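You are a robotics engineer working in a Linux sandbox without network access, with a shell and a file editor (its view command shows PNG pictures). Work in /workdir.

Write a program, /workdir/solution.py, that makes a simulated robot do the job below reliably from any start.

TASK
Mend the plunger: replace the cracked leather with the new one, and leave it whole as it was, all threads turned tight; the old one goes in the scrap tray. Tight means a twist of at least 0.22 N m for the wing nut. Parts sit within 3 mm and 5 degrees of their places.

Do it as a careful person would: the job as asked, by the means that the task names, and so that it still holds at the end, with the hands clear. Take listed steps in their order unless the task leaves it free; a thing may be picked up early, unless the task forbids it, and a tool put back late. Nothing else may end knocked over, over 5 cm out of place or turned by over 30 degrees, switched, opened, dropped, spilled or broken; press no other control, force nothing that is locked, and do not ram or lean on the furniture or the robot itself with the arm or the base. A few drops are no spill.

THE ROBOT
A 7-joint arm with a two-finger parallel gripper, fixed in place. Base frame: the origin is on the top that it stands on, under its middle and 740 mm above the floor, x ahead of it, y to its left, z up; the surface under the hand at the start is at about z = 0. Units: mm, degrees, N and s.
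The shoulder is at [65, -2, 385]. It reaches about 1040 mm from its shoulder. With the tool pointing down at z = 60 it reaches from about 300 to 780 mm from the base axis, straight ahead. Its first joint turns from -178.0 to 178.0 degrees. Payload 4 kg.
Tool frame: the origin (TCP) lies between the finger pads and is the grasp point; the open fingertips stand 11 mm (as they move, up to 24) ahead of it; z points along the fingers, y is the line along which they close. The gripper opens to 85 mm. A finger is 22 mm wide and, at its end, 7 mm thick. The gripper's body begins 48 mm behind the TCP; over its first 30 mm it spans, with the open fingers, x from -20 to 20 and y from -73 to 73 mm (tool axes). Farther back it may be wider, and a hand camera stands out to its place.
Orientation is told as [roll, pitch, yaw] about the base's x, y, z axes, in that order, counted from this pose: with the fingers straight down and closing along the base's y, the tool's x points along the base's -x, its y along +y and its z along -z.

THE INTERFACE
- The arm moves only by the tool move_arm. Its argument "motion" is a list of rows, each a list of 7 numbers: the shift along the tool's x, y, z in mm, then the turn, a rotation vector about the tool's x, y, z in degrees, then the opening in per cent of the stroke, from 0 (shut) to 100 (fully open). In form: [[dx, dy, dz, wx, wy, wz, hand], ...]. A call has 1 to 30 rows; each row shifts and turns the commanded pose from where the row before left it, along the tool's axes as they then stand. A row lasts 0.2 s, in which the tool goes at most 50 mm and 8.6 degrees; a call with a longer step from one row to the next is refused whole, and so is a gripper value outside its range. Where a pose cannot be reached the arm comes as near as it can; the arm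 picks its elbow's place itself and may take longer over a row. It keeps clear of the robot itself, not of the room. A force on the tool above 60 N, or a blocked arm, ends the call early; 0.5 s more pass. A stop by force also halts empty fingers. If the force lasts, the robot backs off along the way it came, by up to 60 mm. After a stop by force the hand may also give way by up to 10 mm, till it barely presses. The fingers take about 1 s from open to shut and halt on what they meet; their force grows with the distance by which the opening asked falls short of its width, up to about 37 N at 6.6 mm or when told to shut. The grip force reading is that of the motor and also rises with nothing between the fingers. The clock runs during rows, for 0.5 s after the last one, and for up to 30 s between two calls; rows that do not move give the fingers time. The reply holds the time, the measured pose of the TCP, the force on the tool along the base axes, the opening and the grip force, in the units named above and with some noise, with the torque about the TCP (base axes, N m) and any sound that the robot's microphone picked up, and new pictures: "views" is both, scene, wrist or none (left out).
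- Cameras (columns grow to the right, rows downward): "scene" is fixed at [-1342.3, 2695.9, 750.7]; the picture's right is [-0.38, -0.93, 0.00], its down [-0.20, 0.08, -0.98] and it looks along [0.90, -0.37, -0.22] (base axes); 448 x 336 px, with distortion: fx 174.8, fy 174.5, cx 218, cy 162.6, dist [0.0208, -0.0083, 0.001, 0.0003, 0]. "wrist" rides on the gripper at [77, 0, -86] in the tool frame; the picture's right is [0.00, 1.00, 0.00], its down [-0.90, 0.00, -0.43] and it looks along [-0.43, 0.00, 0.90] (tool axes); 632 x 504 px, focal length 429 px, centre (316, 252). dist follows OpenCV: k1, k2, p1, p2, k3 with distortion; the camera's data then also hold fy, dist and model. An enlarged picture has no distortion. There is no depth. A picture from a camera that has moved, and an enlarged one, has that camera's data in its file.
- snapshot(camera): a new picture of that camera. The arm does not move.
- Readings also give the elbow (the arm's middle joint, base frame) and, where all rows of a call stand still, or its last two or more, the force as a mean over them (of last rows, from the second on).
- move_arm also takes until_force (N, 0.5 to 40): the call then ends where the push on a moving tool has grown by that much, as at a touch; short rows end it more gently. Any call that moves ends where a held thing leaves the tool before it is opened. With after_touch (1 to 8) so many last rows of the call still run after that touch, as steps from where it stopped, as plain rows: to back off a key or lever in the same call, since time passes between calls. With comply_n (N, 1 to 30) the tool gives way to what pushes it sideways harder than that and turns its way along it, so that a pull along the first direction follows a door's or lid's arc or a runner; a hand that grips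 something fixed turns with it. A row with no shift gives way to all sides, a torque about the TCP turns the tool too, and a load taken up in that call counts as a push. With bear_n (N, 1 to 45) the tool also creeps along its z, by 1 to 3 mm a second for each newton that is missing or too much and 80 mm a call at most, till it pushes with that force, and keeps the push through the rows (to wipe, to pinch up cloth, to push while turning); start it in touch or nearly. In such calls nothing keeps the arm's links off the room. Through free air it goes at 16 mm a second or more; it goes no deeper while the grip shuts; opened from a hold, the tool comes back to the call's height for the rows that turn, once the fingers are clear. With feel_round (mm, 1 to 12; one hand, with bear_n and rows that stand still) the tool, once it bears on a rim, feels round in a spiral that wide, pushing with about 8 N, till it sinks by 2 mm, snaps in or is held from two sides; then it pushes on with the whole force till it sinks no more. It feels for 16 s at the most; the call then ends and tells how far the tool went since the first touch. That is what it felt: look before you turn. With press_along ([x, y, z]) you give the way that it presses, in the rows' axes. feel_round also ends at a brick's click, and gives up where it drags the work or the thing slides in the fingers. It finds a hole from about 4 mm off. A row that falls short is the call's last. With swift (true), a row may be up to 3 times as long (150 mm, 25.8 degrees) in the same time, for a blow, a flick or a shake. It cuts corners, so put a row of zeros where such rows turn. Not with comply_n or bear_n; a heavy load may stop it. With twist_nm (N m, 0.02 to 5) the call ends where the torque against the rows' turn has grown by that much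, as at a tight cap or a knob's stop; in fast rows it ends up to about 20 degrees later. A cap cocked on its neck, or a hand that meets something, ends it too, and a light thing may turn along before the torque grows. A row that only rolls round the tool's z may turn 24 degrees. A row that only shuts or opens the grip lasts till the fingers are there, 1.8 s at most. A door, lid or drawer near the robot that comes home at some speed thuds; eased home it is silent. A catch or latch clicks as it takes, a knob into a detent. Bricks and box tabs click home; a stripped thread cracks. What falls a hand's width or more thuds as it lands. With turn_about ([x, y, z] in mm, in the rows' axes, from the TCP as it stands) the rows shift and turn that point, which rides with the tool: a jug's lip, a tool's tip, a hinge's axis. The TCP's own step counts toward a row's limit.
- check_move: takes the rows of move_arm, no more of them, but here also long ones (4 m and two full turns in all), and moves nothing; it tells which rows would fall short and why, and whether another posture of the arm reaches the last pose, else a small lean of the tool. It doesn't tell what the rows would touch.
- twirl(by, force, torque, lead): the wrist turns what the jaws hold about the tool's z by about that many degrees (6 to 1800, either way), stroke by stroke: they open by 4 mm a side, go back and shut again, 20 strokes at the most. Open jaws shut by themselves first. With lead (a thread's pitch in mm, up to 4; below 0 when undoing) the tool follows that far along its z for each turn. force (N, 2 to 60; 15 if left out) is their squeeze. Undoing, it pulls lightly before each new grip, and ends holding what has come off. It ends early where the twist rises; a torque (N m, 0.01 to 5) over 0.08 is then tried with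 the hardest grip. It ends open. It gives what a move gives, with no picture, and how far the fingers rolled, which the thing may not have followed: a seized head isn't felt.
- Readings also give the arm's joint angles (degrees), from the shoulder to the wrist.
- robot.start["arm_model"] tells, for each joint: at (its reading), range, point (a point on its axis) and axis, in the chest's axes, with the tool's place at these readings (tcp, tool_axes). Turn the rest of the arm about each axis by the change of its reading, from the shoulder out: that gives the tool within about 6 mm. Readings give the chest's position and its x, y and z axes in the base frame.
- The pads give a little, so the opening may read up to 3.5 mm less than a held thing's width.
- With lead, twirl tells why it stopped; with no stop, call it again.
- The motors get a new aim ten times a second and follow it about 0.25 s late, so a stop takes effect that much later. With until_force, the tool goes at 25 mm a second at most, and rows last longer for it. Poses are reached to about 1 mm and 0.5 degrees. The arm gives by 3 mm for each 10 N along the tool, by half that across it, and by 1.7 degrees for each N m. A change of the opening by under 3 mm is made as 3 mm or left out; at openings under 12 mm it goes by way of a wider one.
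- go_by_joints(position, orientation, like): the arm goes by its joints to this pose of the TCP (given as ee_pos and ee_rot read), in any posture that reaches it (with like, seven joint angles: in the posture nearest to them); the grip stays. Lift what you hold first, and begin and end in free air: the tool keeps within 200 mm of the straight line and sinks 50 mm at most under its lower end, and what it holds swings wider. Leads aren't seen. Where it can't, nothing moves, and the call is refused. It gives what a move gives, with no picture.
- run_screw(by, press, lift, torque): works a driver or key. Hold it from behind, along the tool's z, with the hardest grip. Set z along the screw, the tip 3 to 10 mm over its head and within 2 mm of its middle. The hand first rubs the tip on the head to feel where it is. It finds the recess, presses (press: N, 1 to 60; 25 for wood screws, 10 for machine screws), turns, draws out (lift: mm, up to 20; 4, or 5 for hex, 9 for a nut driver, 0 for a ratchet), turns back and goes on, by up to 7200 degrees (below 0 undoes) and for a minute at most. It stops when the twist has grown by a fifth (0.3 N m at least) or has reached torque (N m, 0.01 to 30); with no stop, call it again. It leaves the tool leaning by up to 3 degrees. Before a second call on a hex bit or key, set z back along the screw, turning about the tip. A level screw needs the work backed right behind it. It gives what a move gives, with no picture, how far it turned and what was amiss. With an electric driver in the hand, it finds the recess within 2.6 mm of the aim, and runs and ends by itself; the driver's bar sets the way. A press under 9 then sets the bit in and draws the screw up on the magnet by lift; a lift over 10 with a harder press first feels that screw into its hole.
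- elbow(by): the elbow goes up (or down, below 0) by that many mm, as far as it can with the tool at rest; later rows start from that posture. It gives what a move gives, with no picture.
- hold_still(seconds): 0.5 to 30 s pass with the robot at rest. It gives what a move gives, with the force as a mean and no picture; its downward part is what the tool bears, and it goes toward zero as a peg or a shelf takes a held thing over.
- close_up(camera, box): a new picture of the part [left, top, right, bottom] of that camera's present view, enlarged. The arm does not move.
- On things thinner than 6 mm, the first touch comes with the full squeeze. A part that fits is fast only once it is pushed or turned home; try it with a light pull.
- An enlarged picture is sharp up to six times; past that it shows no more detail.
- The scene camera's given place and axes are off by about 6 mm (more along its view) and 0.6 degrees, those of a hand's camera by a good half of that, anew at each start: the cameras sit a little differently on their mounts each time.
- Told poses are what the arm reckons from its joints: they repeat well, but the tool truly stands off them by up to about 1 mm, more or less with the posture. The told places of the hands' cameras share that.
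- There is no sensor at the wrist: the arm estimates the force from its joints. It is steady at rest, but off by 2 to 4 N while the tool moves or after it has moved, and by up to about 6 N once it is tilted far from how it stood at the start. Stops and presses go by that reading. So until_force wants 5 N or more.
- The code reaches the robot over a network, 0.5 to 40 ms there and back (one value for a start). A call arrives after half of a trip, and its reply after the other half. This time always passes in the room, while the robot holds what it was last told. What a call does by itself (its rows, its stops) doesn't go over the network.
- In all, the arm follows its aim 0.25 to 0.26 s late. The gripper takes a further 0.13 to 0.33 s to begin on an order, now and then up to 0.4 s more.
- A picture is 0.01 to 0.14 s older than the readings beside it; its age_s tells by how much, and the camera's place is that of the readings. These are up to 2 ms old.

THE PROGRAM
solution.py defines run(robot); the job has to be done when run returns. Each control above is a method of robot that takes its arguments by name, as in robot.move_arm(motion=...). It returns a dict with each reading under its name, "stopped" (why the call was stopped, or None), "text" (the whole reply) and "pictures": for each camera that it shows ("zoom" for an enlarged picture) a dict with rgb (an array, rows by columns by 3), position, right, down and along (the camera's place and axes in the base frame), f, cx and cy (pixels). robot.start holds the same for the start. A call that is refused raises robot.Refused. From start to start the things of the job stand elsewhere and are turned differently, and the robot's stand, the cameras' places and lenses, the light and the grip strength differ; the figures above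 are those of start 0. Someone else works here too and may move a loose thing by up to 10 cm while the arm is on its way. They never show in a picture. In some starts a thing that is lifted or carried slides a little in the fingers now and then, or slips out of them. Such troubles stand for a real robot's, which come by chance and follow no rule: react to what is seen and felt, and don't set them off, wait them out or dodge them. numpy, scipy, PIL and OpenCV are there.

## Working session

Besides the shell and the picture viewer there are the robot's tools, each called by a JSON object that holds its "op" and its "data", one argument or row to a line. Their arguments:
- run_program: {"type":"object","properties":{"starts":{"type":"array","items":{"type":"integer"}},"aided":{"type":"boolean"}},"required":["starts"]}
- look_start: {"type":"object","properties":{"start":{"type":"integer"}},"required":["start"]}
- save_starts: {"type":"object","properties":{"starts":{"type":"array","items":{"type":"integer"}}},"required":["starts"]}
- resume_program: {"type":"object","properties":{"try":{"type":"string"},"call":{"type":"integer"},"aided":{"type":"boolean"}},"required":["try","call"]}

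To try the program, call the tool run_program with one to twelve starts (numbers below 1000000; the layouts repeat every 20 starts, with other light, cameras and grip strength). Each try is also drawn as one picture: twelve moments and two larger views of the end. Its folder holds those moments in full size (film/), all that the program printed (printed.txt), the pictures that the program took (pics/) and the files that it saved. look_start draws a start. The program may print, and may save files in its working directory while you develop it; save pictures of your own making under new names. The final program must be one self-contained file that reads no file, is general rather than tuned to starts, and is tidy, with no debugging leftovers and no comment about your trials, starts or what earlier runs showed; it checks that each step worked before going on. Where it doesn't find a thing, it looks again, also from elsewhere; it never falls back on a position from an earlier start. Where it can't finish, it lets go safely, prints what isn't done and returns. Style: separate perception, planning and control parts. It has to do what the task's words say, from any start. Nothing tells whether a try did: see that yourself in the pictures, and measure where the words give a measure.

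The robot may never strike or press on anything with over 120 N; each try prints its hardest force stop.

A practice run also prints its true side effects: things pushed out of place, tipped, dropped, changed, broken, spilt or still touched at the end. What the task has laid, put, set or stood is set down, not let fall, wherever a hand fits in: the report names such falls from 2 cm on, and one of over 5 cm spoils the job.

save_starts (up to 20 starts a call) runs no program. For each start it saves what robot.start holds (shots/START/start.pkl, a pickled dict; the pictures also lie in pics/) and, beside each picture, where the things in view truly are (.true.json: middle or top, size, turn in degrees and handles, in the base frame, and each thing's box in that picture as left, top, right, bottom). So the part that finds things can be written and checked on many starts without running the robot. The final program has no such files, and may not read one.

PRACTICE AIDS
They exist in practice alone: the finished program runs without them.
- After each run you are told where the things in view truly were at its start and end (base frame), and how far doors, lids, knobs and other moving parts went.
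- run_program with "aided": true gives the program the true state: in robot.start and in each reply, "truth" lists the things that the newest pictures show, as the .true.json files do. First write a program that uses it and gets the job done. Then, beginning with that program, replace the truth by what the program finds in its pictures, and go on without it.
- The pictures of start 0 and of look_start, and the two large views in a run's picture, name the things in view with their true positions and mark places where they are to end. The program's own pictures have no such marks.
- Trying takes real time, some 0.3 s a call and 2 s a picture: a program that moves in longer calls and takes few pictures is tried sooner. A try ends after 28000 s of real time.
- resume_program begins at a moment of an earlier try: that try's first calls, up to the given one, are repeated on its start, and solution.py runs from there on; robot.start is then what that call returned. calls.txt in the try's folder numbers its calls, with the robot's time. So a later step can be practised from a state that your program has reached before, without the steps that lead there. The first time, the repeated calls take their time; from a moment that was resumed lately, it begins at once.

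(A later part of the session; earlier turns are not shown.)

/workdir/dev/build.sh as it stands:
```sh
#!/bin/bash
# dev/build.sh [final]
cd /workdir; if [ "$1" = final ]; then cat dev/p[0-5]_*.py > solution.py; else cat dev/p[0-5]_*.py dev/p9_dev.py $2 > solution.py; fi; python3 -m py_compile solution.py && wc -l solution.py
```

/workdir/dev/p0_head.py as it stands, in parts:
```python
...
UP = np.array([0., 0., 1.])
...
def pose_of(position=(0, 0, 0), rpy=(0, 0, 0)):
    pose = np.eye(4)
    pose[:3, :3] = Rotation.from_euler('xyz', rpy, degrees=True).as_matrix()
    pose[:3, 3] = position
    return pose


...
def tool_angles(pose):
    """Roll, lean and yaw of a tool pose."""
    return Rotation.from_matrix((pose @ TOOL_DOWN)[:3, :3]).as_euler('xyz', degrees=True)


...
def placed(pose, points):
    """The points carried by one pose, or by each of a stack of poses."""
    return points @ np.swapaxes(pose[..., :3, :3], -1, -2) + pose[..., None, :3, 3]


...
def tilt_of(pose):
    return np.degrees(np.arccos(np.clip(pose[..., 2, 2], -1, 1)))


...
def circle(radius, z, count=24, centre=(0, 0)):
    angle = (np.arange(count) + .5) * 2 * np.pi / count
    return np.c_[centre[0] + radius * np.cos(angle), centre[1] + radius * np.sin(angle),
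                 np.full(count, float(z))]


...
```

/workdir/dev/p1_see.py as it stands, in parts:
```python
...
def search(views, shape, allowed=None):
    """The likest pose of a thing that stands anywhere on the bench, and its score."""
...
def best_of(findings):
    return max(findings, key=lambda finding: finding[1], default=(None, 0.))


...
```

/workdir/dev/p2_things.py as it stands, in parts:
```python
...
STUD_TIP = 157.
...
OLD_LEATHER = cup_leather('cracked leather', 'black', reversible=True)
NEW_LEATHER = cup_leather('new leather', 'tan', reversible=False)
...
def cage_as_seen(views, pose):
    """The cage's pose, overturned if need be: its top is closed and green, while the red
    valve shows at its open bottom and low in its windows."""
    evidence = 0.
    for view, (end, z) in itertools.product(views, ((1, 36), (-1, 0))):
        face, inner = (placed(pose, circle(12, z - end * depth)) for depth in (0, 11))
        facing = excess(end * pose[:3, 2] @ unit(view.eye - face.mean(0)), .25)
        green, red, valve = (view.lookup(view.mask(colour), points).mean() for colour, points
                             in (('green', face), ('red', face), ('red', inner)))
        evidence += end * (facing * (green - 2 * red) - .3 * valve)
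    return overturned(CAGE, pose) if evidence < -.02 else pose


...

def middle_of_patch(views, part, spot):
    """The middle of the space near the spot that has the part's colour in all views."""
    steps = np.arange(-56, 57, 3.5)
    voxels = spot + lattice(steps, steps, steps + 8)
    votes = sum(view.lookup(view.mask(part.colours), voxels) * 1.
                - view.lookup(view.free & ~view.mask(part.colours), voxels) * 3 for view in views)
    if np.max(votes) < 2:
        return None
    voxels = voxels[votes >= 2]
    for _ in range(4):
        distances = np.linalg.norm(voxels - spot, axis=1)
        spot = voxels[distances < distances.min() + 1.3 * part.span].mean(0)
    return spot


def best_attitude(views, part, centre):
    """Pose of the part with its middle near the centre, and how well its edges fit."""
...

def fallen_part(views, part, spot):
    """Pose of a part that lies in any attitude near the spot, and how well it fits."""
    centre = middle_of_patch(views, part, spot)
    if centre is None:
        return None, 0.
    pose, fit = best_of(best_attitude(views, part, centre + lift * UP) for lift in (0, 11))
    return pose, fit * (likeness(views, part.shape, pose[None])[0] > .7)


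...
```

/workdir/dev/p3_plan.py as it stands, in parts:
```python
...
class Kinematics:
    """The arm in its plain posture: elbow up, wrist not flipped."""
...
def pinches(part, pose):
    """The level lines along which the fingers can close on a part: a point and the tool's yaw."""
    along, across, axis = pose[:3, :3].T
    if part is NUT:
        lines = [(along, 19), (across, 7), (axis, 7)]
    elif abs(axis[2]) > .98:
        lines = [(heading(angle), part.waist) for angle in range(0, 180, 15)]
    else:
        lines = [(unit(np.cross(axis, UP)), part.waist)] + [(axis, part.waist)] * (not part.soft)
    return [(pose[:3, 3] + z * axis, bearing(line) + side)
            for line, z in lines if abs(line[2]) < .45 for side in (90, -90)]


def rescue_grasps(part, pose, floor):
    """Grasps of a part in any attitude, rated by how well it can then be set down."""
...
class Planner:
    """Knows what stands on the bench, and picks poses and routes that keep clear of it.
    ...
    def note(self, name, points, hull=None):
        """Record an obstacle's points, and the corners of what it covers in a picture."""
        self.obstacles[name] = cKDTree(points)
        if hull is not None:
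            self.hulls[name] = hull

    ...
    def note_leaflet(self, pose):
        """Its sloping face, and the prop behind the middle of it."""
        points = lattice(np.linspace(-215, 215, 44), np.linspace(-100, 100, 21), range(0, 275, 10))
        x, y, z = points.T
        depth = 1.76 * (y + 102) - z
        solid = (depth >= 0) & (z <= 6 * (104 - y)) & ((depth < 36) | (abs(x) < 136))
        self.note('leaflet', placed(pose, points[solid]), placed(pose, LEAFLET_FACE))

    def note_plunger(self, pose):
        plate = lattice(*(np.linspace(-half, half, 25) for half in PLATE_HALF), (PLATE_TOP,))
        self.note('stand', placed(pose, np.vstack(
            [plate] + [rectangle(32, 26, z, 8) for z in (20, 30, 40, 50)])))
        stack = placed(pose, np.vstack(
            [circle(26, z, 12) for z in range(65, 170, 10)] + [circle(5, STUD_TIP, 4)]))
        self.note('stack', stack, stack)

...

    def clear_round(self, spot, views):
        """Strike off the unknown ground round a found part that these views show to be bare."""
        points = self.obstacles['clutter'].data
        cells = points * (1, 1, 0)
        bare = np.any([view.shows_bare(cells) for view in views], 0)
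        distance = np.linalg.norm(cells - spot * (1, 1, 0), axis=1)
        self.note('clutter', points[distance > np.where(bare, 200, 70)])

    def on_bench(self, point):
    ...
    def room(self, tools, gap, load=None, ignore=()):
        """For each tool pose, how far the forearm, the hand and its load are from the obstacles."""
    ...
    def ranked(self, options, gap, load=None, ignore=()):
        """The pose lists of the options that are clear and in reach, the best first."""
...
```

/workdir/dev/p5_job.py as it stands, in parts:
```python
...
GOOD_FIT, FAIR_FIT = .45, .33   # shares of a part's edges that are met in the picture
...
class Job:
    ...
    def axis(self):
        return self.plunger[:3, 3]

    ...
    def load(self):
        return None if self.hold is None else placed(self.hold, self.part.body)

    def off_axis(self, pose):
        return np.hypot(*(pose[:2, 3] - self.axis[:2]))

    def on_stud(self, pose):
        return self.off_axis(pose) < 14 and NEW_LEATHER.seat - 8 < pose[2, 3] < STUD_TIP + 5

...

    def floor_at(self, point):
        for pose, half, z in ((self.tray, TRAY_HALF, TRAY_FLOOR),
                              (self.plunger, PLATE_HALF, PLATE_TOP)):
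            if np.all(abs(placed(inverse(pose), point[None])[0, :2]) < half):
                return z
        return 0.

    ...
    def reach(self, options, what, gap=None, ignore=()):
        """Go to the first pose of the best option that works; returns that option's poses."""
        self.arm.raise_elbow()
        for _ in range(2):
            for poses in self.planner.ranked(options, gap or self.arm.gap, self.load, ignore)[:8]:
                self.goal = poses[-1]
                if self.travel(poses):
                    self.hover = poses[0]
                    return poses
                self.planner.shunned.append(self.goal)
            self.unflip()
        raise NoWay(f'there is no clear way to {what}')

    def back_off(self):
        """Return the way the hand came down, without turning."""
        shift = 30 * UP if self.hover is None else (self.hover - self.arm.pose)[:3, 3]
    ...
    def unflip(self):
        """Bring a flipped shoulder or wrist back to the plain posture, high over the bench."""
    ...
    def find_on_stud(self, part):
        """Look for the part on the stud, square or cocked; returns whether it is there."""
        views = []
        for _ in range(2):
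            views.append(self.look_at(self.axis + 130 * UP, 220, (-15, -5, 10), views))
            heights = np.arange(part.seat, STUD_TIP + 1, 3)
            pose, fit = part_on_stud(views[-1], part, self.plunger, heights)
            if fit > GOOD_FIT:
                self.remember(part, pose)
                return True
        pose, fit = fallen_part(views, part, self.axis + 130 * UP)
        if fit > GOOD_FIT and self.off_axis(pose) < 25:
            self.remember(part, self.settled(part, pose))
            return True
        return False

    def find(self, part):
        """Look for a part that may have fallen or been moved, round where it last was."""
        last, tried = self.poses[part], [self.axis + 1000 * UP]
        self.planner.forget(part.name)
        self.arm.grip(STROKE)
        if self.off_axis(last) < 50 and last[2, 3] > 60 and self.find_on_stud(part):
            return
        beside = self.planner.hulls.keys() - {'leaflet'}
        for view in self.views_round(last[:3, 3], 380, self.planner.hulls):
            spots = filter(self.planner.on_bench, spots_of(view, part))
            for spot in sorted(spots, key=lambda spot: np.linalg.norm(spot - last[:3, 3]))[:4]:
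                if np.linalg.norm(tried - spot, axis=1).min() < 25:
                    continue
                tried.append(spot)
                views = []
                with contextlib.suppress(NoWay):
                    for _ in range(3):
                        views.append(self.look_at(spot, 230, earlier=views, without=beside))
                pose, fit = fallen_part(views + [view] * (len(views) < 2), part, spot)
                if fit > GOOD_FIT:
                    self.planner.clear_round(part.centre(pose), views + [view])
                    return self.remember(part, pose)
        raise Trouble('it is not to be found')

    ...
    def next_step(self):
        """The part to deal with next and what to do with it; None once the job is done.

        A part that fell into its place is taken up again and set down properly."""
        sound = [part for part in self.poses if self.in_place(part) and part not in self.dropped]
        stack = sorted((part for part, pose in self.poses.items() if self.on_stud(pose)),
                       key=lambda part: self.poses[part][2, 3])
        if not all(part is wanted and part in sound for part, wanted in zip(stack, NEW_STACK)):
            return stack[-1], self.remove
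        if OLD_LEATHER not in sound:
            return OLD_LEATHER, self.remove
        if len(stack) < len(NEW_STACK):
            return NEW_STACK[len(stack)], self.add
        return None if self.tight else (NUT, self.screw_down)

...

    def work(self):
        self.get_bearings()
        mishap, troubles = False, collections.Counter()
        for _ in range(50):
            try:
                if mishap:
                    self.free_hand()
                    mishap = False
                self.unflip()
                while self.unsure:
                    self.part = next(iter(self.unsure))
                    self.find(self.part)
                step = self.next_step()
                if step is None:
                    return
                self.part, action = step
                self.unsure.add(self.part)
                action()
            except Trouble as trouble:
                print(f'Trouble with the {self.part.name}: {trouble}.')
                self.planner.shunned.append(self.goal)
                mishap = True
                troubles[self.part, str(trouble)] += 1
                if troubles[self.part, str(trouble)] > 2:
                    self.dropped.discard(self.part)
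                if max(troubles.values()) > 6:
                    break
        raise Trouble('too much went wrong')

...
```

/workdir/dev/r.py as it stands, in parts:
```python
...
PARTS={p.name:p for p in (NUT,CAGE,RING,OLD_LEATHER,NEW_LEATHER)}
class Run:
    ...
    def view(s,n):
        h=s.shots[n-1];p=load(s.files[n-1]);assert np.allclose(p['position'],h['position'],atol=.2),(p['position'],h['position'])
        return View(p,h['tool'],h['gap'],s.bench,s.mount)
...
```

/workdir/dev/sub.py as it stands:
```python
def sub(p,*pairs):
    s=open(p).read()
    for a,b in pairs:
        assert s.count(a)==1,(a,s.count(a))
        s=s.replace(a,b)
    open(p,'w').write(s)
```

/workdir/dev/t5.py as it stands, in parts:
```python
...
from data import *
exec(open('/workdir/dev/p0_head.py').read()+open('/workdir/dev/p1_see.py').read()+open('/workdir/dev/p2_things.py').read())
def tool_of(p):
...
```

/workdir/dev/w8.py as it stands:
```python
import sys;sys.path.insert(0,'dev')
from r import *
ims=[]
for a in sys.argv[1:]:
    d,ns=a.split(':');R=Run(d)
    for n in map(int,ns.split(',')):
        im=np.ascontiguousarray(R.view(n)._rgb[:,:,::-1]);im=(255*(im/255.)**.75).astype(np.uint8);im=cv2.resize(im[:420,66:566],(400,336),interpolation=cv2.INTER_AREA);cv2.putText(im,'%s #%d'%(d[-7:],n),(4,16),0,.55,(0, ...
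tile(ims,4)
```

```bash
cd /workdir; python3 - <<'E'
import sys;sys.path.insert(0,'dev')
from sub import sub
sub('dev/p2_things.py',
('''def middle_of_patch(views, part, spot):
    """The middle of the space near the spot that has the part's colour in all views."""
''','''def likely_centres(views, part, spot):
    """The middle of the space near the spot that has the part's colour in all views, and a
    point over it, since a part's shadow can pass for the part."""
'''),
('''    if np.max(votes) < 2:
        return None
''','''    if np.max(votes) < 2:
        return []
'''),
('''.mean(0)
    return spot
''','''.mean(0)
    return [spot, spot + 11 * UP]
'''),
('''def fallen_part(views, part, spot):
    """Pose of a part that lies in any attitude near the spot, and how well it fits."""
    centre = middle_of_patch(views, part, spot)
    if centre is None:
        return None, 0.
    pose, fit = best_of(best_attitude(views, part, centre + lift * UP) for lift in (0, 11))
    return''','''def fallen_part(views, part, centres):
    """Pose of a part that lies in any attitude near one of the centres, and how well it fits."""
    pose, fit = best_of(best_attitude(views, part, centre) for centre in centres)
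    if pose is None:
        return None, 0.
    pose, fit = best_of([(pose, fit), best_attitude(views, part, part.centre(pose))])
    return'''))
sub('dev/p3_plan.py',
('''    elif abs(axis[2]) > .98:
''','''    elif abs(axis[2]) > .95:
'''),
('''    def note_plunger(self, pose):
        plate''','''    def note_plunger(self, pose, top=STUD_TIP + 10):
        """The stand and the stud, with parts on it up to the height top."""
        plate'''),
('''        stack = placed(pose, np.vstack(
            [circle(26, z, 12) for z in range(65, 170, 10)] + [circle(5, STUD_TIP, 4)]))
''','''        stack = placed(pose, np.vstack([circle(26, z, 16) for z in np.arange(top, 60, -10)]
                                       + [circle(5, z, 4) for z in np.arange(STUD_TIP, 60, -8)]))
'''),
('''    def clear_round(self, spot, views):
        """Strike off the unknown ground round a found part that these views show to be bare."""
''','''    def clear_round(self, spot, radius, views):
        """Strike off the unknown ground under a found part, and where the views show it bare."""
'''),
('''        distance = np.linalg.norm(cells - spot * (1, 1, 0), axis=1)
        self.note('clutter', points[distance > np.where(bare, 200, 70)])
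''','''        under = np.linalg.norm(cells - spot * (1, 1, 0), axis=1) < radius + 4
        self.note('clutter', points[~bare & ~under])
'''))
sub('dev/p5_job.py',
('''        pose, fit = fallen_part(views, part, self.axis + 130 * UP)
        if fit > GOOD_FIT and self.off_axis(pose) < 25:
''','''        pose, fit = fallen_part(views, part, self.axis + np.arange(135, 170, 11)[:, None] * UP)
        if fit > GOOD_FIT:
'''),
('''                pose, fit = fallen_part(views + [view] * (len(views) < 2), part, spot)
                if fit > GOOD_FIT:
                    self.planner.clear_round(part.centre(pose), views + [view])
''','''                views += [view] * (len(views) < 2)
                pose, fit = fallen_part(views, part, likely_centres(views, part, spot))
                if fit > GOOD_FIT:
                    self.planner.clear_round(part.centre(pose), part.span, views + [view])
'''),
('''    def floor_at(self, point):''','''    def stack(self):
        """The parts on the stud, from the bottom up."""
        return sorted((part for part, pose in self.poses.items() if self.on_stud(pose)),
                      key=lambda part: self.poses[part][2, 3])

    def floor_at(self, point):'''),
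('''        stack = sorted((part for part, pose in self.poses.items() if self.on_stud(pose)),
                       key=lambda part: self.poses[part][2, 3])
        if not all''','''        stack = self.stack()
        if not all'''),
('''                self.unflip()
                while self.unsure:
                    self.part = next(iter(self.unsure))
                    self.find(self.part)
                step''','''                self.take_stock()
                step'''),
('''    def work(self):
''','''    def take_stock(self):
        """Find the parts whose places are in doubt, and note how high the stack now is."""
        self.planner.note_plunger(self.plunger)
        self.unflip()
        while self.unsure:
            self.part = next(iter(self.unsure))
            self.find(self.part)
        tops = [placed(self.poses[part], part.body)[:, 2].max() for part in self.stack()]
        self.planner.note_plunger(self.plunger, max(tops, default=NEW_LEATHER.seat))

    def work(self):
'''))
E
cat > dev/y4.py <<'E'
import sys,re;sys.path.insert(0,'dev')
from r import *
for d in sorted(glob.glob('/workdir/runs/02[7]_*')+glob.glob('/workdir/runs/03*')):
    try:R=Run(d.split('/')[-1])
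    except Exception: continue
    L=open(d+'/log.txt').read().split('> find_on_stud')[1:]
    seen=collections.Counter()
    for blk in L:
        blk=re.split(r'spots_of|> remember',blk)[0]
        ms=re.findall(r'part_on_stud #(\d+) (\w+ \w+) \(.*?\), ([\d.]+)\)(.*)',blk)
        if len(ms)<2: continue
        seen[ms[0][1]]+=1
        if seen[ms[0][1]]>2: continue
        part=PARTS[ms[0][1]];vs=[R.view(int(m[0])) for m in ms]
        p,f=fallen_part(vs,part,R.plunger[:3,3]+np.arange(135,170,11)[:,None]*UP)
        t=re.search(r'z0 (\S+).*tilt (\d+)',ms[-1][3])
        print(d[-11:],part.name,t and t.groups(),'->',(p[:3,3]-R.plunger[:3,3]).round(),round(tilt_of(p)),round(float(f),2))
E
python3 dev/y4.py
cat > dev/y6.py <<'E'
import sys,time;sys.path.insert(0,'dev')
from r import *
R=Run('031_start67')
st=pickle.load(open('/workdir/shots/7/start.pkl','rb'))
P=Planner(Kinematics(st))
l=[x for x in open(R.d+'/log.txt') if 'find_leaflet' in x][0];print(l[:120])
m=__import__('re').search(r'P\(\[(.*?)\].*yaw (\S+)\)',l);P.note_leaflet(pose_of(np.array(m[1].split(),float),(0,0,float(m[2]))))
vs=[R.view(k) for k in (40,41,42)];pose,f=fallen_part(vs,OLD_LEATHER,likely_centres(vs,OLD_LEATHER,np.r_[476,313,15.]));print(pose[:3,3],tilt_of(pose),f)
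for top in (167,75):
    P.note_plunger(R.plunger,top);r=P.ranked(rescue_grasps(OLD_LEATHER,pose,0),OLD_LEATHER.opening)
    print(top,len(r),[(tool_angles(x[-1]).round(),x[-1][:3,3].round(),P.room(np.array(x),70.4).min().round(1)) for x in r[:3]])
E
python3 dev/y6.py
```

```text
027_start43 new leather ('0.0', '0') -> [ -2.   1. 138.] 26 0.0
027_start51 cracked leather ('0.0', '180') -> [  7.  -0. 149.] 78 0.0
027_start51 new leather ('-3.0', '164') -> [  9.   3. 155.] 72 0.0
027_start52 brass ring ('-6.0', '90') -> [ 24.  -0. 154.] 51 0.0
027_start55 new leather ('0.0', '180') -> [ -4. -12. 180.] 136 0.0
030_start63 valve cage ('122.0', '9') -> [ -1.   3. 127.] 10 0.72
030_start63 valve cage ('122.0', '9') -> [ -0.   2. 127.] 9 0.68
030_start72 valve cage ('119.0', '17') -> [ -1.  -2. 128.] 17 0.83
030_start72 valve cage ('119.0', '17') -> [ -2.  -2. 127.] 16 0.76
031_start63 valve cage ('117.0', '19') -> [  3.   3. 128.] 19 0.82
031_start63 cracked leather ('0.0', '180') -> [  8.  12. 165.] 42 0.0
031_start63 new leather ('0.0', '0') -> [ -2.   2. 153.] 122 0.0
031_start64 valve cage ('125.0', '43') -> [ -2.  -3. 147.] 42 0.82
031_start64 new leather ('-8.0', '90') -> [  0.   3. 149.] 45 0.0
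031_start64 brass ring ('137.0', '27') -> [ -1.  -0. 152.] 27 0.97
031_start64 brass ring ('137.0', '27') -> [ 12.   5. 177.] 153 0.92
031_start64 wing nut None -> [  3.   9. 162.] 96 0.0
031_start66 valve cage None -> [  0.   0. 107.] 5 0.0
031_start66 new leather ('0.0', '0') -> [  2.  -0. 139.] 45 0.0
031_start66 valve cage ('120.0', '16') -> [ -2.   2. 128.] 16 0.81
031_start67 cracked leather ('-2.0', '166') -> [  1. -10. 132.] 122 0.0
031_start69 valve cage ('121.0', '12') -> [ -3.   2. 127.] 13 0.78
031_start71 valve cage None -> [  0.  -0. 108.] 4 0.0
031_start71 valve cage None -> [  0.   0. 106.] 5 0.0
031_start74 brass ring None -> [  7.   1. 126.] 157 0.0
031_start74 wing nut None -> [-14.   5. 151.] 130 0.0
031_start77 new leather ('0.0', '180') -> [  2.   6. 156.] 73 0.0
  18.3   = find_leaflet #5 P([664.44 167.94   0.  ] tilt 0.0 yaw 174)  0.3s

[476.92 309.9   26.53] 165.46183029194233 0.66557974
167 2 [(array([   0.,   14., -135.]), array([478., 310.,  28.]), np.float64(1.1)), (array([   0.,   14., -135.]), array([478., 310.,  28.]), np.float64(1.1))]
75 12 [(array([   0.,    2., -105.]), array([480., 312.,  27.]), np.float64(2.8)), (array([   0.,    2., -105.]), array([480., 312.,  27.]), np.float64(2.8)), (array([   0.,    2., -105.]), array([480., 312.,  21.]), np.float64(1.7))]
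```

```bash
cd /workdir; dev/build.sh dev dev/x7.py
```

```text
1922 solution.py
```

{"op": "run_program", "data": {
  "starts": [64,66,67,80,82,88,92,95],
  "aided": true
}}

```text
start 64: the program ran to its end; ended at 1085 s after 801 calls; force stops 0; side effects: plunger ring on the floor; grape block1 was pushed out of place; picture: runs/032_start64/film.png
truly, at the start (base frame, mm): new leather middle [682.0, 323.0, 10.0], turned 72.0 degrees; brass ring middle [500.0, 280.0, 93.0], turned 180.0 degrees; valve cage middle [500.0, 280.0, 125.0], turned -180.0 degrees; wing nut middle [500.0, 280.0, 155.0], turned -180.0 degrees; cracked leather middle [500.0, 280.0, 85.0], turned 180.0 degrees; scrap tin top [260.0, 280.0, 4.0], turned 180.0 degrees; leaflet middle [672.0, 80.0, 133.0], turned -172.0 degrees
truly, at the end (base frame, mm): scrap tin top [260.0, 280.0, 4.0], turned -180.0 degrees; leaflet middle [672.0, 80.0, 133.0], turned -172.0 degrees
DROP valve cage off [  0.   3. 157.]
Trouble with the valve cage: it slipped out of the fingers.
DROP brass ring off [ -2.   1. 158.]
Trouble with the brass ring: it slipped out of the fingers.
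Trouble with the new leather: it is not where it was.
DROP new leather on [  1.  -1. 161.]
Trouble with the new leather: it slipped out of the fingers.
DROP brass ring on [  2.   2. 161.]
Trouble with the brass ring: it slipped out of the fingers.
Trouble with the brass ring: it is not to be found.
Trouble with the brass ring: it is not to be found.
Trouble with the brass ring: it is not to be found.
Trouble with the brass ring: it is not to be found.
Trouble with the brass ring: it is not to be found.
Trouble with the brass ring: it is not to be found.
Trouble with the brass ring: it is not to be found.
Giving up: too much went wrong.
Not done: the brass ring is not in its place; the valve cage is not in its place; the wing nut is not in its place; the wing nut is not tightened.
END 1085.3

start 66: the program ran to its end; ended at 1106 s after 829 calls; force stops 0; side effects: none; picture: runs/032_start66/film.png
truly, at the start (base frame, mm): new leather middle [579.0, 367.0, 10.0], turned 172.0 degrees; brass ring middle [450.0, 330.0, 93.0], turned 180.0 degrees; valve cage middle [450.0, 330.0, 125.0], turned 180.0 degrees; wing nut middle [450.0, 330.0, 155.0], turned 180.0 degrees; cracked leather middle [450.0, 330.0, 85.0], turned 180.0 degrees; scrap tin top [210.0, 330.0, 4.0], turned 180.0 degrees; scrap tray middle [210.0, 330.0, 13.0], turned 180.0 degrees
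truly, at the end (base frame, mm): new leather middle [450.0, 330.0, 84.0], turned -179.0 degrees; brass ring middle [450.0, 330.0, 93.0], turned -180.0 degrees; valve cage middle [451.0, 330.0, 125.0], turned 131.0 degrees; wing nut middle [450.0, 330.0, 155.0], turned -172.0 degrees; cracked leather middle [211.0, 330.0, 14.0], turned 141.0 degrees; scrap tin top [210.0, 330.0, 4.0], turned 180.0 degrees; leaflet middle [663.0, 132.0, 133.0], turned 176.0 degrees; scrap tray middle [210.0, 330.0, 13.0], turned 180.0 degrees; press block middle [650.0, 530.0, 11.0], turned 168.0 degrees
DROP valve cage off [  2.   2. 160.]
Trouble with the valve cage: it slipped out of the fingers.
DROP new leather on [ -1.  -2. 161.]
Trouble with the new leather: it slipped out of the fingers.
Trouble with the new leather: the fingers did not close on it.
DROP brass ring on [ -1.   0. 161.]
Trouble with the brass ring: it slipped out of the fingers.
Trouble with the valve cage: it is not where it was.
Trouble with the valve cage: it is not to be found.
DROP valve cage on [  1.  -2. 161.]
Trouble with the valve cage: it slipped out of the fingers.
DROP wing nut on [ -0.  -0. 161.]
Trouble with the wing nut: it slipped out of the fingers.
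The plunger is mended.
END 1106.4

start 67: the program ran to its end; ended at 1241 s after 972 calls; force stops 0; side effects: none; picture: runs/032_start67/film.png
truly, at the start (base frame, mm): new leather middle [631.0, 351.0, 10.0], turned 125.0 degrees; brass ring middle [450.0, 380.0, 93.0], turned 180.0 degrees; valve cage middle [450.0, 380.0, 125.0], turned 180.0 degrees; wing nut middle [450.0, 380.0, 155.0], turned 180.0 degrees; cracked leather middle [450.0, 380.0, 85.0], turned 180.0 degrees; scrap tin top [210.0, 380.0, 4.0], turned 180.0 degrees; scrap tray middle [210.0, 380.0, 13.0], turned 180.0 degrees
truly, at the end (base frame, mm): new leather middle [450.0, 380.0, 84.0], turned -103.0 degrees; brass ring middle [450.0, 380.0, 93.0], turned 175.0 degrees; valve cage middle [450.0, 379.0, 125.0], turned 164.0 degrees; wing nut middle [450.0, 380.0, 155.0], turned 145.0 degrees; cracked leather middle [211.0, 380.0, 14.0], turned -154.0 degrees; scrap tin top [210.0, 380.0, 4.0], turned 180.0 degrees; leaflet middle [661.0, 171.0, 133.0], turned 174.0 degrees; scrap tray middle [210.0, 380.0, 13.0], turned 180.0 degrees; press block middle [650.0, 580.0, 11.0], turned 168.0 degrees
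DROP cracked leather off [  2.  -2. 161.]
Trouble with the cracked leather: it slipped out of the fingers.
DROP valve cage on [  1.   2. 162.]
Trouble with the valve cage: it slipped out of the fingers.
DROP wing nut on [ -1.   0. 161.]
Trouble with the wing nut: it slipped out of the fingers.
Trouble with the wing nut: there is no clear way to it.
Trouble with the wing nut: it slipped out of the fingers.
Trouble with the wing nut: it has slid too far in the fingers.
Trouble with the wing nut: it slipped out of the fingers.
Trouble with the wing nut: it slipped out of the fingers.
Trouble with the wing nut: the fingers did not close on it.
Trouble with the wing nut: it slipped out of the fingers.
The plunger is mended.
END 1241.0

start 80: the program ran to its end; ended at 1012 s after 831 calls; force stops 0; side effects: none; picture: runs/032_start80/film.png
truly, at the start (base frame, mm): new leather middle [731.0, 336.0, 10.0], turned -98.0 degrees; brass ring middle [550.0, 380.0, 93.0], turned 180.0 degrees; valve cage middle [550.0, 380.0, 125.0], turned 180.0 degrees; wing nut middle [550.0, 380.0, 155.0], turned 180.0 degrees; cracked leather middle [550.0, 380.0, 85.0], turned 180.0 degrees; leaflet middle [653.0, 103.0, 133.0], turned 170.0 degrees
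truly, at the end (base frame, mm): brass ring middle [944.0, 525.0, 23.0], turned -131.0 degrees; leaflet middle [653.0, 103.0, 133.0], turned 170.0 degrees
DROP wing nut off [  1.  -0. 162.]
Trouble with the wing nut: it slipped out of the fingers.
DROP new leather on [ -3.   1. 161.]
Trouble with the new leather: it slipped out of the fingers.
DROP brass ring on [  2.  -1. 160.]
Trouble with the brass ring: it slipped out of the fingers.
Trouble with the brass ring: it is not to be found.
Trouble with the brass ring: it is not to be found.
Trouble with the brass ring: it is not to be found.
Trouble with the brass ring: it is not to be found.
Trouble with the brass ring: it is not to be found.
Trouble with the brass ring: it is not to be found.
Trouble with the brass ring: it is not to be found.
Giving up: too much went wrong.
Not done: the brass ring is not in its place; the valve cage is not in its place; the wing nut is not in its place; the wing nut is not tightened.
END 1012.3

start 82: the program ran to its end; ended at 1051 s after 859 calls; force stops 0; side effects: plunger ring on the floor; picture: runs/032_start82/film.png
truly, at the start (base frame, mm): new leather middle [735.0, -37.0, 10.0], turned -93.0 degrees; cracked leather middle [552.0, -14.0, 85.0], turned 135.0 degrees; scrap tin top [382.0, 156.0, 4.0], turned 135.0 degrees
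truly, at the end (base frame, mm): valve cage middle [683.0, -122.0, 18.0], turned 124.0 degrees; scrap tin top [382.0, 156.0, 4.0], turned 135.0 degrees; press block middle [834.0, -14.0, 11.0], turned 123.0 degrees
DROP wing nut off [  1.   0. 158.]
Trouble with the wing nut: it slipped out of the fingers.
Trouble with the valve cage: it slipped out of the fingers.
Trouble with the new leather: it slipped out of the fingers.
DROP new leather on [  1.  -2. 161.]
Trouble with the new leather: it slipped out of the fingers.
DROP brass ring on [  0.   2. 162.]
Trouble with the brass ring: it slipped out of the fingers.
Trouble with the brass ring: it is not to be found.
Trouble with the brass ring: it is not to be found.
Trouble with the brass ring: it is not to be found.
Trouble with the brass ring: it is not to be found.
Trouble with the brass ring: it is not to be found.
Trouble with the brass ring: it is not to be found.
Trouble with the brass ring: it is not to be found.
Giving up: too much went wrong.
Not done: the brass ring is not in its place; the valve cage is not in its place; the wing nut is not in its place; the wing nut is not tightened.
END 1051.0

start 88: the program ran to its end; ended at 1218 s after 889 calls; force stops 0; side effects: scrap tin was pushed out of place; picture: runs/032_start88/film.png
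truly, at the start (base frame, mm): new leather middle [559.0, -86.0, 10.0], turned 147.0 degrees; brass ring middle [622.0, 85.0, 93.0], turned 45.0 degrees; valve cage middle [622.0, 85.0, 125.0], turned 45.0 degrees; cracked leather middle [622.0, 85.0, 85.0], turned 45.0 degrees; scrap tin top [792.0, 254.0, 4.0], turned 45.0 degrees; leaflet middle [375.0, 133.0, 133.0], turned 39.0 degrees
truly, at the end (base frame, mm): new leather middle [622.0, 85.0, 84.0], turned 114.0 degrees; brass ring middle [623.0, 85.0, 93.0], turned 172.0 degrees; valve cage middle [622.0, 84.0, 125.0], turned 44.0 degrees; wing nut middle [622.0, 85.0, 155.0], turned -167.0 degrees; cracked leather middle [624.0, 368.0, 14.0], turned 110.0 degrees; scrap tin top [602.0, 372.0, 4.0], turned 116.0 degrees; leaflet middle [375.0, 133.0, 133.0], turned 39.0 degrees; scrap tray middle [602.0, 372.0, 13.0], turned 116.0 degrees
DROP brass ring off [ -1.   1. 161.]
Trouble with the brass ring: it slipped out of the fingers.
DROP new leather on [  2.  -1. 161.]
Trouble with the new leather: it slipped out of the fingers.
DROP brass ring on [  2.   2. 162.]
Trouble with the brass ring: it slipped out of the fingers.
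Trouble with the brass ring: the fingers did not close on it.
Trouble with the brass ring: there is no clear way to it.
Trouble with the brass ring: something is in the way at a free spot.
Trouble with the brass ring: something is in the way at a free spot.
DROP valve cage on [ -1.  -0. 161.]
Trouble with the valve cage: it slipped out of the fingers.
DROP wing nut on [  3.  -1. 162.]
Trouble with the wing nut: it slipped out of the fingers.
Trouble with the wing nut: the fingers did not close on it.
The plunger is mended.
END 1218.5

start 92: the program ran to its end; ended at 741 s after 521 calls; force stops 0; side effects: none; picture: runs/032_start92/film.png
truly, at the start (base frame, mm): new leather middle [217.0, 615.0, 10.0], turned -26.0 degrees; brass ring middle [269.0, 438.0, 93.0], turned 45.0 degrees; valve cage middle [269.0, 438.0, 125.0], turned 45.0 degrees; wing nut middle [269.0, 438.0, 155.0], turned 45.0 degrees; cracked leather middle [269.0, 438.0, 85.0], turned 45.0 degrees; scrap tin top [439.0, 608.0, 4.0], turned 45.0 degrees
truly, at the end (base frame, mm): new leather middle [269.0, 438.0, 84.0], turned 12.0 degrees; brass ring middle [269.0, 438.0, 93.0], turned 43.0 degrees; valve cage middle [269.0, 439.0, 125.0], turned -56.0 degrees; wing nut middle [269.0, 438.0, 155.0], turned 23.0 degrees; cracked leather middle [440.0, 609.0, 14.0], turned 177.0 degrees; scrap tin top [439.0, 608.0, 4.0], turned 45.0 degrees; scrap tray middle [439.0, 608.0, 13.0], turned 45.0 degrees; leaflet middle [-48.0, 491.0, 133.0], turned 38.0 degrees; press block middle [269.0, 156.0, 11.0], turned 33.0 degrees
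DROP valve cage off [ -1.  -1. 162.]
Trouble with the valve cage: it slipped out of the fingers.
DROP new leather on [  1.  -0. 161.]
Trouble with the new leather: it slipped out of the fingers.
DROP valve cage on [  0.  -1. 161.]
Trouble with the valve cage: it slipped out of the fingers.
The plunger is mended.
END 741.5

start 95: the program ran to its end; ended at 909 s after 645 calls; force stops 0; side effects: none; picture: runs/032_start95/film.png
truly, at the start (base frame, mm): new leather middle [570.0, 479.0, 10.0], turned 107.0 degrees; brass ring middle [550.0, 380.0, 93.0], turned 180.0 degrees; valve cage middle [550.0, 380.0, 125.0], turned 180.0 degrees; wing nut middle [550.0, 380.0, 155.0], turned 180.0 degrees; cracked leather middle [550.0, 380.0, 85.0], turned 180.0 degrees; scrap tin top [310.0, 380.0, 4.0], turned 180.0 degrees; leaflet middle [659.0, 139.0, 133.0], turned -175.0 degrees; scrap tray middle [310.0, 380.0, 13.0], turned 180.0 degrees
truly, at the end (base frame, mm): new leather middle [550.0, 380.0, 84.0], turned 74.0 degrees; brass ring middle [550.0, 380.0, 93.0], turned 180.0 degrees; valve cage middle [551.0, 379.0, 125.0], turned 103.0 degrees; wing nut middle [550.0, 380.0, 155.0], turned -141.0 degrees; cracked leather middle [312.0, 381.0, 14.0], turned 122.0 degrees; scrap tin top [310.0, 380.0, 4.0], turned 180.0 degrees; leaflet middle [659.0, 139.0, 133.0], turned -175.0 degrees; scrap tray middle [310.0, 380.0, 13.0], turned 180.0 degrees
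DROP wing nut off [ -1.  -1. 164.]
Trouble with the wing nut: it slipped out of the fingers.
DROP new leather on [  2.   2. 161.]
Trouble with the new leather: it slipped out of the fingers.
DROP valve cage on [  2.   1. 160.]
Trouble with the valve cage: it slipped out of the fingers.
DROP wing nut on [ -1.  -1. 161.]
Trouble with the wing nut: it slipped out of the fingers.
The plunger is mended.
END 908.8
```

```bash
cd /workdir; python3 dev/sm.py '032_start88' | cut -c1-420 | tail -16; python3 dev/sm.py '032_start6[67]' | cut -c1-330 | tail -28
```

```text
  432.1 add new lea: z154/t6 feel z73/t6 feel z75/t2
  504.2 add brass r: !!'it slipped out of the fingers' free_hand find find_on_stud part_o#71(t0.0 f0.00) part_o#72(t0.0 f0.00 true z-9.0 t90) fallen#72(t88.7 f0.00 true z-9.0 t90) fallen#76(t90.5 f0.75 true z-9.0 t90)
  558.4 add brass r: !!'the fingers did not close on it' free_hand find fallen#82(t89.9 f0.76 true z-10.0 t90)
  592.2 add brass r: settle#83(t89.9 f0.53 true z-10.0 t90) settle#84(t89.9 f0.54 true z-10.0 t90)
  611.4 add brass r: !!'there is no clear way to it' free_hand find fallen#88(t89.7 f0.78 true z-10.0 t90)
  632.2 add brass r: find fallen#98(t90.5 f0.69 true z-9.0 t90)
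  681.9 add brass r: settle#103(t0.0 f0.19 true z-6.0 t38) find fallen#107(t142.2 f0.91 true z-6.0 t38)
  731.4 add brass r: !!'something is in the way at a free spot' free_hand !!'something is in the way at a free spot' free_hand
  775.3 add brass r: z79/t0
  801.5 add valve c: !!'it slipped out of the fingers' free_hand find find_on_stud
  855.3 add valve c: z110/t0 feel z107/t0
  897.4 add wing nu: !!'it slipped out of the fingers' free_hand find find_on_stud part_o#140(t0.0 f0.00) part_o#141(t0.0 f0.00 true z-6.0 t90) fallen#141(t91.9 f0.00 true z-6.0 t90) fallen#145(t90.7 f0.71 true z-6.0 t90)
  956.5 add wing nu: !!'the fingers did not close on it' free_hand find fallen#151(t1.7 f0.64 true z0.0 t0)
  997.2 add wing nu: short short short
  1030.0 add wing nu: z152/t0
  screw: 0.34 0.23 0.28 0.17 0.43 0.73 0.68 0.9 0.95
  579.8 add brass r: !!'it slipped out of the fingers' free_hand find find_on_stud
  638.2 add brass r: z79/t0
  664.0 add valve c: settle#94(t91.0 f0.30 true z-5.0 t90) !!'it is not where it was' free_hand find fallen#98(t90.0 f0.00 true z-5.0 t90) !!'it is not to be found' free_hand find fallen#114(t90.1 f0.67 true z-5.0 t90)
  748.6 add valve c: find fallen#122(t1.7 f0.70 true z0.0 t0)
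  800.3 add valve c: !!'it slipped out of the fingers' free_hand find find_on_stud part_o#127(t0.0 f0.37 true z118.0 t17) part_o#128(t0.0 f0.33 true z118.0 t17) fallen#128(t17.3 f0.79 true z118.0 t17)
  869.6 add valve c: z110/t0 feel z107/t0
  903.1 add wing nu: !!'it slipped out of the fingers' free_hand find find_on_stud
  screw: 0.65 0.38 0.85 0.81 0.93
032_start67 
  46.0 remove wing nu: z64/t0(#27 fit 0.47)
  267.4 remove cracked: !!'it slipped out of the fingers' free_hand find find_on_stud part_o#35(t0.0 f0.00 true z0.0 t0) part_o#36(t0.0 f0.00 true z0.0 t0) fallen#36(t37.1 f0.00 true z0.0 t0) fallen#40(t0.7 f0.71 true z0.0 t0)
  354.1 add new lea: z156/t0 feel z75/t0
  417.0 add brass r: z138/t1 feel z79/t0(#60 fit 0.38)
  466.5 add valve c: !!'it slipped out of the fingers' free_hand find find_on_stud part_o#66(t0.0 f0.00 true z0.0 t0) part_o#67(t0.0 f0.00 true z0.0 t0) fallen#67(t138.9 f0.00 true z0.0 t0) fallen#71(t0.7 f0.64 true z0.0 t0)
  515.6 add valve c: z109/t0 feel z107/t0
  565.6 add wing nu: !!'it slipped out of the fingers' free_hand find find_on_stud part_o#83(t0.0 f0.00) part_o#84(t0.0 f0.00) fallen#84(t89.0 f0.00) short short short fallen#88(t89.9 f0.77 true z-5.0 t90)
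  620.0 add wing nu: short short short short short short short short short short short short short short short short short short short short short short short short short short short short short short short short short short short short short short short short short short short short short short short short !!'there is no clear 
  650.5 add wing nu: short short short short short short short short short short short short short short short short short short short short short short short short !!'it slipped out of the fingers' free_hand find fallen#100(t1.8 f0.71 true z0.0 t0)
  701.5 add wing nu: !!'it has slid too far in the fingers' free_hand
  735.6 add wing nu: !!'it slipped out of the fingers' free_hand find fallen#113(t0.5 f0.76 true z0.0 t0)
  765.0 add wing nu: !!'it slipped out of the fingers' free_hand find find_on_stud part_o#117(t0.0 f0.00 true z-6.0 t90) part_o#118(t0.0 f0.00 true z-6.0 t90) fallen#118(t98.0 f0.00 true z-6.0 t90) fallen#122(t90.4 f0.72 true z-6.0 t90)
  810.6 add wing nu: settle#123(t90.4 f0.51 true z-6.0 t90) !!'the fingers did not close on it' free_hand find fallen#128(t90.8 f0.68 true z-6.0 t90)
  839.6 add wing nu: z53/t90(#131 fit 0.39) z58/t91(#132 fit 0.37) find fallen#136(t91.0 f0.71 true z-7.0 t90)
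  880.9 add wing nu: !!'it slipped out of the fingers' free_hand find fallen#143(t129.6 f0.80 true z-6.0 t129)
  922.0 add wing nu: find fallen#151(t90.3 f0.78 true z-6.0 t90)
  962.6 add wing nu: find fallen#159(t0.6 f0.74 true z0.0 t0)
  1005.7 add wing nu: z152/t0
  screw: 0.26 0.45 0.76 0.75 1.2
```

```bash
cd /workdir; python3 dev/w8.py 032_start88:75,77,78,84,85,88,89,90,91,100,103,106; awk '$1>=558 && $1<=776' runs/032_start88/log.txt | grep "grip\|part_in_hand\|approach\|fallen_part\|!!" | cut -c1-200 | head -60
```

```text
 558.4   = fallen_part #76 brass ring (P([774.59 211.15  21.91] tilt 90.5 yaw 29), 0.75)  TRUE [762.0, 203.0] z0 -9.0 yaw 124.0 tilt 90 2.1s
 562.9     grip 57.20  -> None [752.1, 167.3, 131.4] [0.0, -10.0, 75.0] F[0.2, -0.4, 0.9] Mz 0.12 gap 57.3/0 J[5, 69, -15, 40, 5, 67, -117]
 568.6     approach P([757.02 206.86  43.2 ] tilt 142.0 yaw -57)  -> False [757.5, 206.0, 42.3] [0.2, 37.9, 122.7] F[0.9, -3.2, -0.5] Mz 0.14 gap 57.3/0 J[33, 84, 6, 33, 35, 68, -105]
 576.7     grip 0.00  -> None [758.3, 208.2, 46.2] [-0.7, 37.9, 122.6] F[1.8, -0.7, 4.1] Mz 0.17 gap 31.6/33 J[33, 83, 6, 34, 36, 66, -105]
 576.7     !! pick_up Trouble('the fingers did not close on it')
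 576.7   !! add Trouble('the fingers did not close on it')
 580.0   grip 57.20  -> None [757.6, 206.4, 42.9] [-0.4, 37.9, 122.5] F[1.4, -1.3, -0.8] Mz -0.01 gap 56.8/0 J[33, 83, 6, 34, 35, 66, -105]
 583.4   grip 85.00  -> None [756.9, 206.1, 103.9] [-0.4, 37.8, 122.5] F[1.1, -2.1, -1.1] Mz 0.12 gap 84.8/0 J[33, 77, 6, 37, 35, 69, -103]
 592.2   = fallen_part #82 brass ring (P([772.95 208.69  22.49] tilt 89.9 yaw -87), 0.76)  TRUE [761.0, 201.0] z0 -10.0 yaw 126.0 tilt 90 2.2s
 596.1     grip 57.20  -> None [753.3, 159.1, 131.6] [-0.2, -9.9, 74.4] F[1.3, 0.4, -0.8] Mz -0.01 gap 56.8/0 J[2, 70, -22, 41, 13, 67, -120]
 608.7     approach P([756.31 208.66  43.64] tilt 146.0 yaw 126)  -> False [757.0, 208.6, 44.0] [0.2, -34.4, -53.4] F[1.9, -0.1, 1.0] Mz 0.01 gap 56.8/0 J[25, 82, -18, 39, 58, 67, 72]
 612.4     grip 57.20  -> None [756.3, 207.9, 103.2] [-0.3, -33.8, -53.7] F[1.9, -2.2, -1.5] Mz 0.06 gap 56.8/0 J[25, 76, -19, 40, 56, 71, 75]
 612.4       !! reach NoWay('there is no clear way to it')
 612.4     !! pick_up NoWay('there is no clear way to it')
 612.4   !! add NoWay('there is no clear way to it')
 615.2   grip 57.20  -> None [756.3, 207.9, 103.2] [-0.3, -33.8, -53.7] F[2.1, -2.2, -1.6] Mz 0.06 gap 56.8/0 J[25, 76, -19, 40, 56, 71, 75]
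 617.4   grip 85.00  -> None [756.4, 208.0, 104.1] [-0.3, -33.8, -53.7] F[1.9, -1.7, -1.1] Mz 0.05 gap 84.8/0 J[25, 76, -19, 40, 56, 71, 75]
 632.2   = fallen_part #88 brass ring (P([750.16 192.43  21.95] tilt 89.7 yaw 39), 0.78)  TRUE [761.0, 201.0] z0 -10.0 yaw 126.0 tilt 90 2.0s
 635.9     grip 57.20  -> None [735.8, 167.2, 132.2] [0.0, -10.1, 44.4] F[1.2, -0.5, -1.7] Mz 0.03 gap 56.8/0 J[21, 63, 24, 56, -33, 58, -130]
 645.8     approach P([757.1  206.92  43.25] tilt 142.0 yaw -53)  -> False [756.4, 207.1, 43.6] [0.2, 37.7, 126.8] F[0.6, -2.3, 0.3] Mz 0.08 gap 56.8/0 J[35, 81, 13, 40, 29, 60, -102]
 653.1     grip 0.00  -> None [757.4, 206.7, 44.1] [-0.4, 37.7, 126.5] F[1.6, -1.5, -0.5] Mz 0.11 gap 30.8/33 J[35, 81, 13, 41, 29, 59, -102]
 654.8     = part_in_hand #91 brass ring (P([-8.64 14.45 23.69] tilt 89.4 yaw -180), 0.68) slide [-12.0, -3.4, 0.5, 5.5] world P([750.45 191.44  77.18] tilt 90.1 yaw 126) TRUE [760.0, 200.0] z0 47.0 y
 659.0     = part_in_hand #92 brass ring (P([-7.88 15.13 22.03] tilt 90.0 yaw -179), 0.65) slide [12.1, 0.8, 0.7, -1.7] world P([657.14 287.78  89.32] tilt 90.4 yaw -156) TRUE [651.0, 300.0] z0 63.0 y
 660.7     = part_in_hand #93 brass ring (P([-10.42  14.47  25.98] tilt 90.1 yaw -179), 0.63) slide [-12.0, -2.5, -0.7, 3.9] world P([653.01 286.3   83.37] tilt 90.1 yaw -156) TRUE [650.0, 299.0] z0 6
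 662.5     = part_in_hand #94 brass ring (P([-10.67  14.32  26.91] tilt 90.1 yaw -179), 0.64) slide [0.0, -0.3, -0.1, 0.9] world P([655.51 287.69  86.06] tilt 89.8 yaw -157) TRUE [653.0, 301.0] z0 65.
 666.0     approach P([659.08 304.71  44.56] tilt 180.0 yaw 25)  -> True [658.9, 305.3, 48.8] [-0.4, 0.1, -155.1] F[1.6, 0.3, 0.6] Mz 0.08 gap 28.0/33 J[18, 75, -28, 48, 30, 63, -15]
 667.7       grip 57.20  -> None [658.9, 305.3, 48.7] [-0.4, 0.1, -155.1] F[1.1, -0.2, 0.7] Mz 0.08 gap 57.5/0 J[18, 75, -28, 48, 30, 63, -15]
 671.2   grip 85.00  -> None [658.3, 305.0, 113.6] [-0.4, 0.2, -155.0] F[-0.5, -0.5, -0.4] Mz 0.15 gap 85.3/0 J[17, 69, -28, 48, 28, 68, -14]
 681.9   = fallen_part #98 brass ring (P([647.62 315.14  23.27] tilt 90.5 yaw 122), 0.69)  TRUE [652.0, 303.0] z0 -9.0 yaw -155.0 tilt 90 2.3s
 685.8     grip 57.20  -> None [667.8, 265.4, 131.8] [-0.1, -10.2, 115.1] F[0.5, 0.7, -1.7] Mz 0.14 gap 57.3/0 J[13, 66, -16, 49, 4, 67, -87]
 700.6     approach P([656.22 294.74  30.56] tilt 130.0 yaw 115)  -> False [657.0, 294.9, 30.5] [0.0, 50.0, -65.5] F[-1.1, 0.3, -0.8] Mz 0.18 gap 57.3/0 J[4, 92, -10, 26, -36, 83, 120]
 704.8     grip 0.00  -> None [655.3, 294.4, 31.1] [0.1, 50.1, -65.1] F[-0.5, 0.7, 0.4] Mz 0.09 gap 43.5/32 J[4, 92, -11, 26, -36, 83, 120]
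 706.5     = part_in_hand #101 brass ring (P([-9.02  0.75  1.31] tilt 40.0 yaw -180), 0.78) slide [-0.3, 0.8, 0.7, -0.6] world P([657.99 290.67  82.55] tilt 90.0 yaw -162) TRUE [652.0, 303.0] z0 49.0 
 710.0     = part_in_hand #102 brass ring (P([-10.71   0.37   1.7 ] tilt 39.8 yaw -180), 1.00) slide [-0.6, -0.9, 0.4, -0.3] world P([651.04 300.41  94.27] tilt 179.8 yaw -65) TRUE [651.0, 301.0] z0 6
 712.8     approach P([646.42 307.89  19.38] tilt 140.0 yaw 115)  -> True [646.7, 306.5, 31.6] [0.2, -40.3, -65.3] F[2.9, -2.4, 1.0] Mz -0.04 gap 43.5/32 J[52, 88, 34, 31, 4, 78, 68]
 713.9     approach P([646.42 307.89  19.38] tilt 140.0 yaw 115)  -> True [646.2, 306.9, 31.6] [0.1, -40.3, -65.5] F[1.3, -2.5, 1.9] Mz -0.08 gap 43.5/32 J[52, 88, 34, 31, 4, 78, 68]
 715.0     approach P([646.42 307.89  19.38] tilt 140.0 yaw 115)  -> True [646.0, 307.7, 32.1] [0.0, -39.9, -65.4] F[0.1, -1.3, 1.5] Mz 0.04 gap 43.5/32 J[51, 88, 33, 31, 4, 78, 68]
 716.3       grip 57.20  -> None [646.0, 307.7, 32.0] [0.0, -39.9, -65.4] F[0.5, -0.6, 0.7] Mz 0.06 gap 57.3/0 J[51, 88, 33, 31, 4, 78, 68]
 719.5   grip 85.00  -> None [646.5, 307.1, 88.3] [-0.1, -39.4, -64.9] F[1.4, -1.7, 0.1] Mz 0.0 gap 85.3/0 J[52, 81, 33, 36, 5, 78, 71]
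 731.4   = fallen_part #107 brass ring (P([655.66 287.68  35.6 ] tilt 142.2 yaw -74), 0.91)  TRUE [652.0, 295.0] z0 -6.0 yaw 166.0 tilt 38 2.9s
 735.7     grip 57.20  -> None [686.8, 268.4, 131.8] [0.2, -9.9, 144.0] F[-0.2, -0.4, -0.6] Mz 0.05 gap 57.3/0 J[22, 74, 11, 29, -19, 85, -51]
 740.3     approach P([653.57 292.18  34.73] tilt 158.0 yaw -66)  -> False [653.5, 292.5, 35.1] [0.1, -22.4, 113.9] F[0.8, 0.9, 0.0] Mz 0.24 gap 57.3/0 J[18, 75, 6, 49, -32, 64, -66]
 742.4     grip 0.00  -> None [653.6, 292.6, 35.5] [0.1, -22.4, 114.0] F[0.9, 1.3, 0.5] Mz 0.29 gap 43.5/32 J[18, 75, 6, 49, -32, 64, -66]
 744.2     = part_in_hand #110 brass ring (P([-2.37 -1.15 24.49] tilt 164.9 yaw 6), 0.92) slide [0.3, 0.3, -1.2, -0.1] world P([649.34 303.99  71.96] tilt 37.5 yaw -73) TRUE [652.0, 296.0] z0 52.0 yaw
 749.0     = part_in_hand #111 brass ring (P([-1.89  0.4  24.8 ] tilt 164.6 yaw 6), 0.76) slide [0.0, 0.8, 0.3, 0.2] world P([651.38 300.06  66.24] tilt 0.8 yaw 49) TRUE [651.0, 300.0] z0 66.0 yaw -80
 751.2     approach P([647.68 296.71  20.62] tilt 164.0 yaw 55)  -> True [647.8, 296.3, 48.6] [-0.3, 15.9, -125.4] F[-1.2, -1.1, -2.7] Mz 0.03 gap 43.5/33 J[16, 64, -13, 75, 5, 29, 30]
 752.2     approach P([647.68 296.71  20.62] tilt 164.0 yaw 55)  -> True [647.5, 297.2, 49.2] [-0.3, 15.9, -125.4] F[0.1, -0.9, -1.5] Mz -0.05 gap 43.5/32 J[16, 64, -13, 75, 5, 29, 30]
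 753.3     approach P([647.68 296.71  20.62] tilt 164.0 yaw 55)  -> True [648.4, 297.4, 49.4] [0.0, 15.9, -125.3] F[1.7, -1.1, -2.3] Mz 0.24 gap 43.5/32 J[16, 64, -13, 75, 5, 29, 30]
 753.3     !! set_down Trouble('something is in the way at a free spot')
 753.3   !! add Trouble('something is in the way at a free spot')
 759.2     = part_in_hand #112 brass ring (P([-1.39 -0.37 24.6 ] tilt 164.8 yaw 6), 0.93) slide [0.2, 1.3, -0.4, 0.0] world P([591.79 400.62  66.69] tilt 1.1 yaw -2) TRUE [591.0, 400.0] z0 66.0 yaw -1
 761.3     approach P([585.98 399.7   20.62] tilt 164.0 yaw 4)  -> True [585.0, 400.0, 46.0] [-0.4, 15.9, -175.9] F[1.2, 0.3, -1.8] Mz 0.0 gap 43.5/32 J[50, 64, 16, 74, -10, 30, -32]
 762.4     approach P([585.98 399.7   20.62] tilt 164.0 yaw 4)  -> True [585.8, 400.2, 45.8] [-0.4, 16.0, -175.9] F[1.3, 0.2, -3.3] Mz 0.1 gap 43.5/33 J[50, 64, 16, 74, -10, 30, -32]
 763.5     approach P([585.98 399.7   20.62] tilt 164.0 yaw 4)  -> True [585.9, 399.9, 45.7] [-0.3, 15.7, -176.1] F[1.0, 0.3, -1.3] Mz -0.09 gap 43.5/32 J[50, 64, 16, 74, -10, 31, -32]
 763.5     !! set_down Trouble('something is in the way at a free spot')
 763.5   !! free_hand Trouble('something is in the way at a free spot')
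 768.6     = part_in_hand #113 brass ring (P([-1.3  -0.04 23.45] tilt 165.5 yaw 6), 0.86) slide [0.9, 1.4, -0.1, -1.1] world P([521.01 480.87  67.03] tilt 2.0 yaw 7) TRUE [520.0, 481.0] z0 66.0 yaw -1
 771.4     approach P([516.07 479.11  20.62] tilt 164.0 yaw 13)  -> False [516.7, 480.7, 24.3] [0.0, 15.9, -167.3] F[-1.5, -1.9, 1.2] Mz 0.1 gap 43.5/32 J[59, 66, 16, 73, -8, 30, -35]
 773.4       grip 57.20  -> None [516.4, 480.7, 24.4] [0.0, 15.8, -167.3] F[-0.8, -0.5, -3.5] Mz 0.08 gap 57.3/0 J[59, 66, 16, 72, -8, 30, -35]
```

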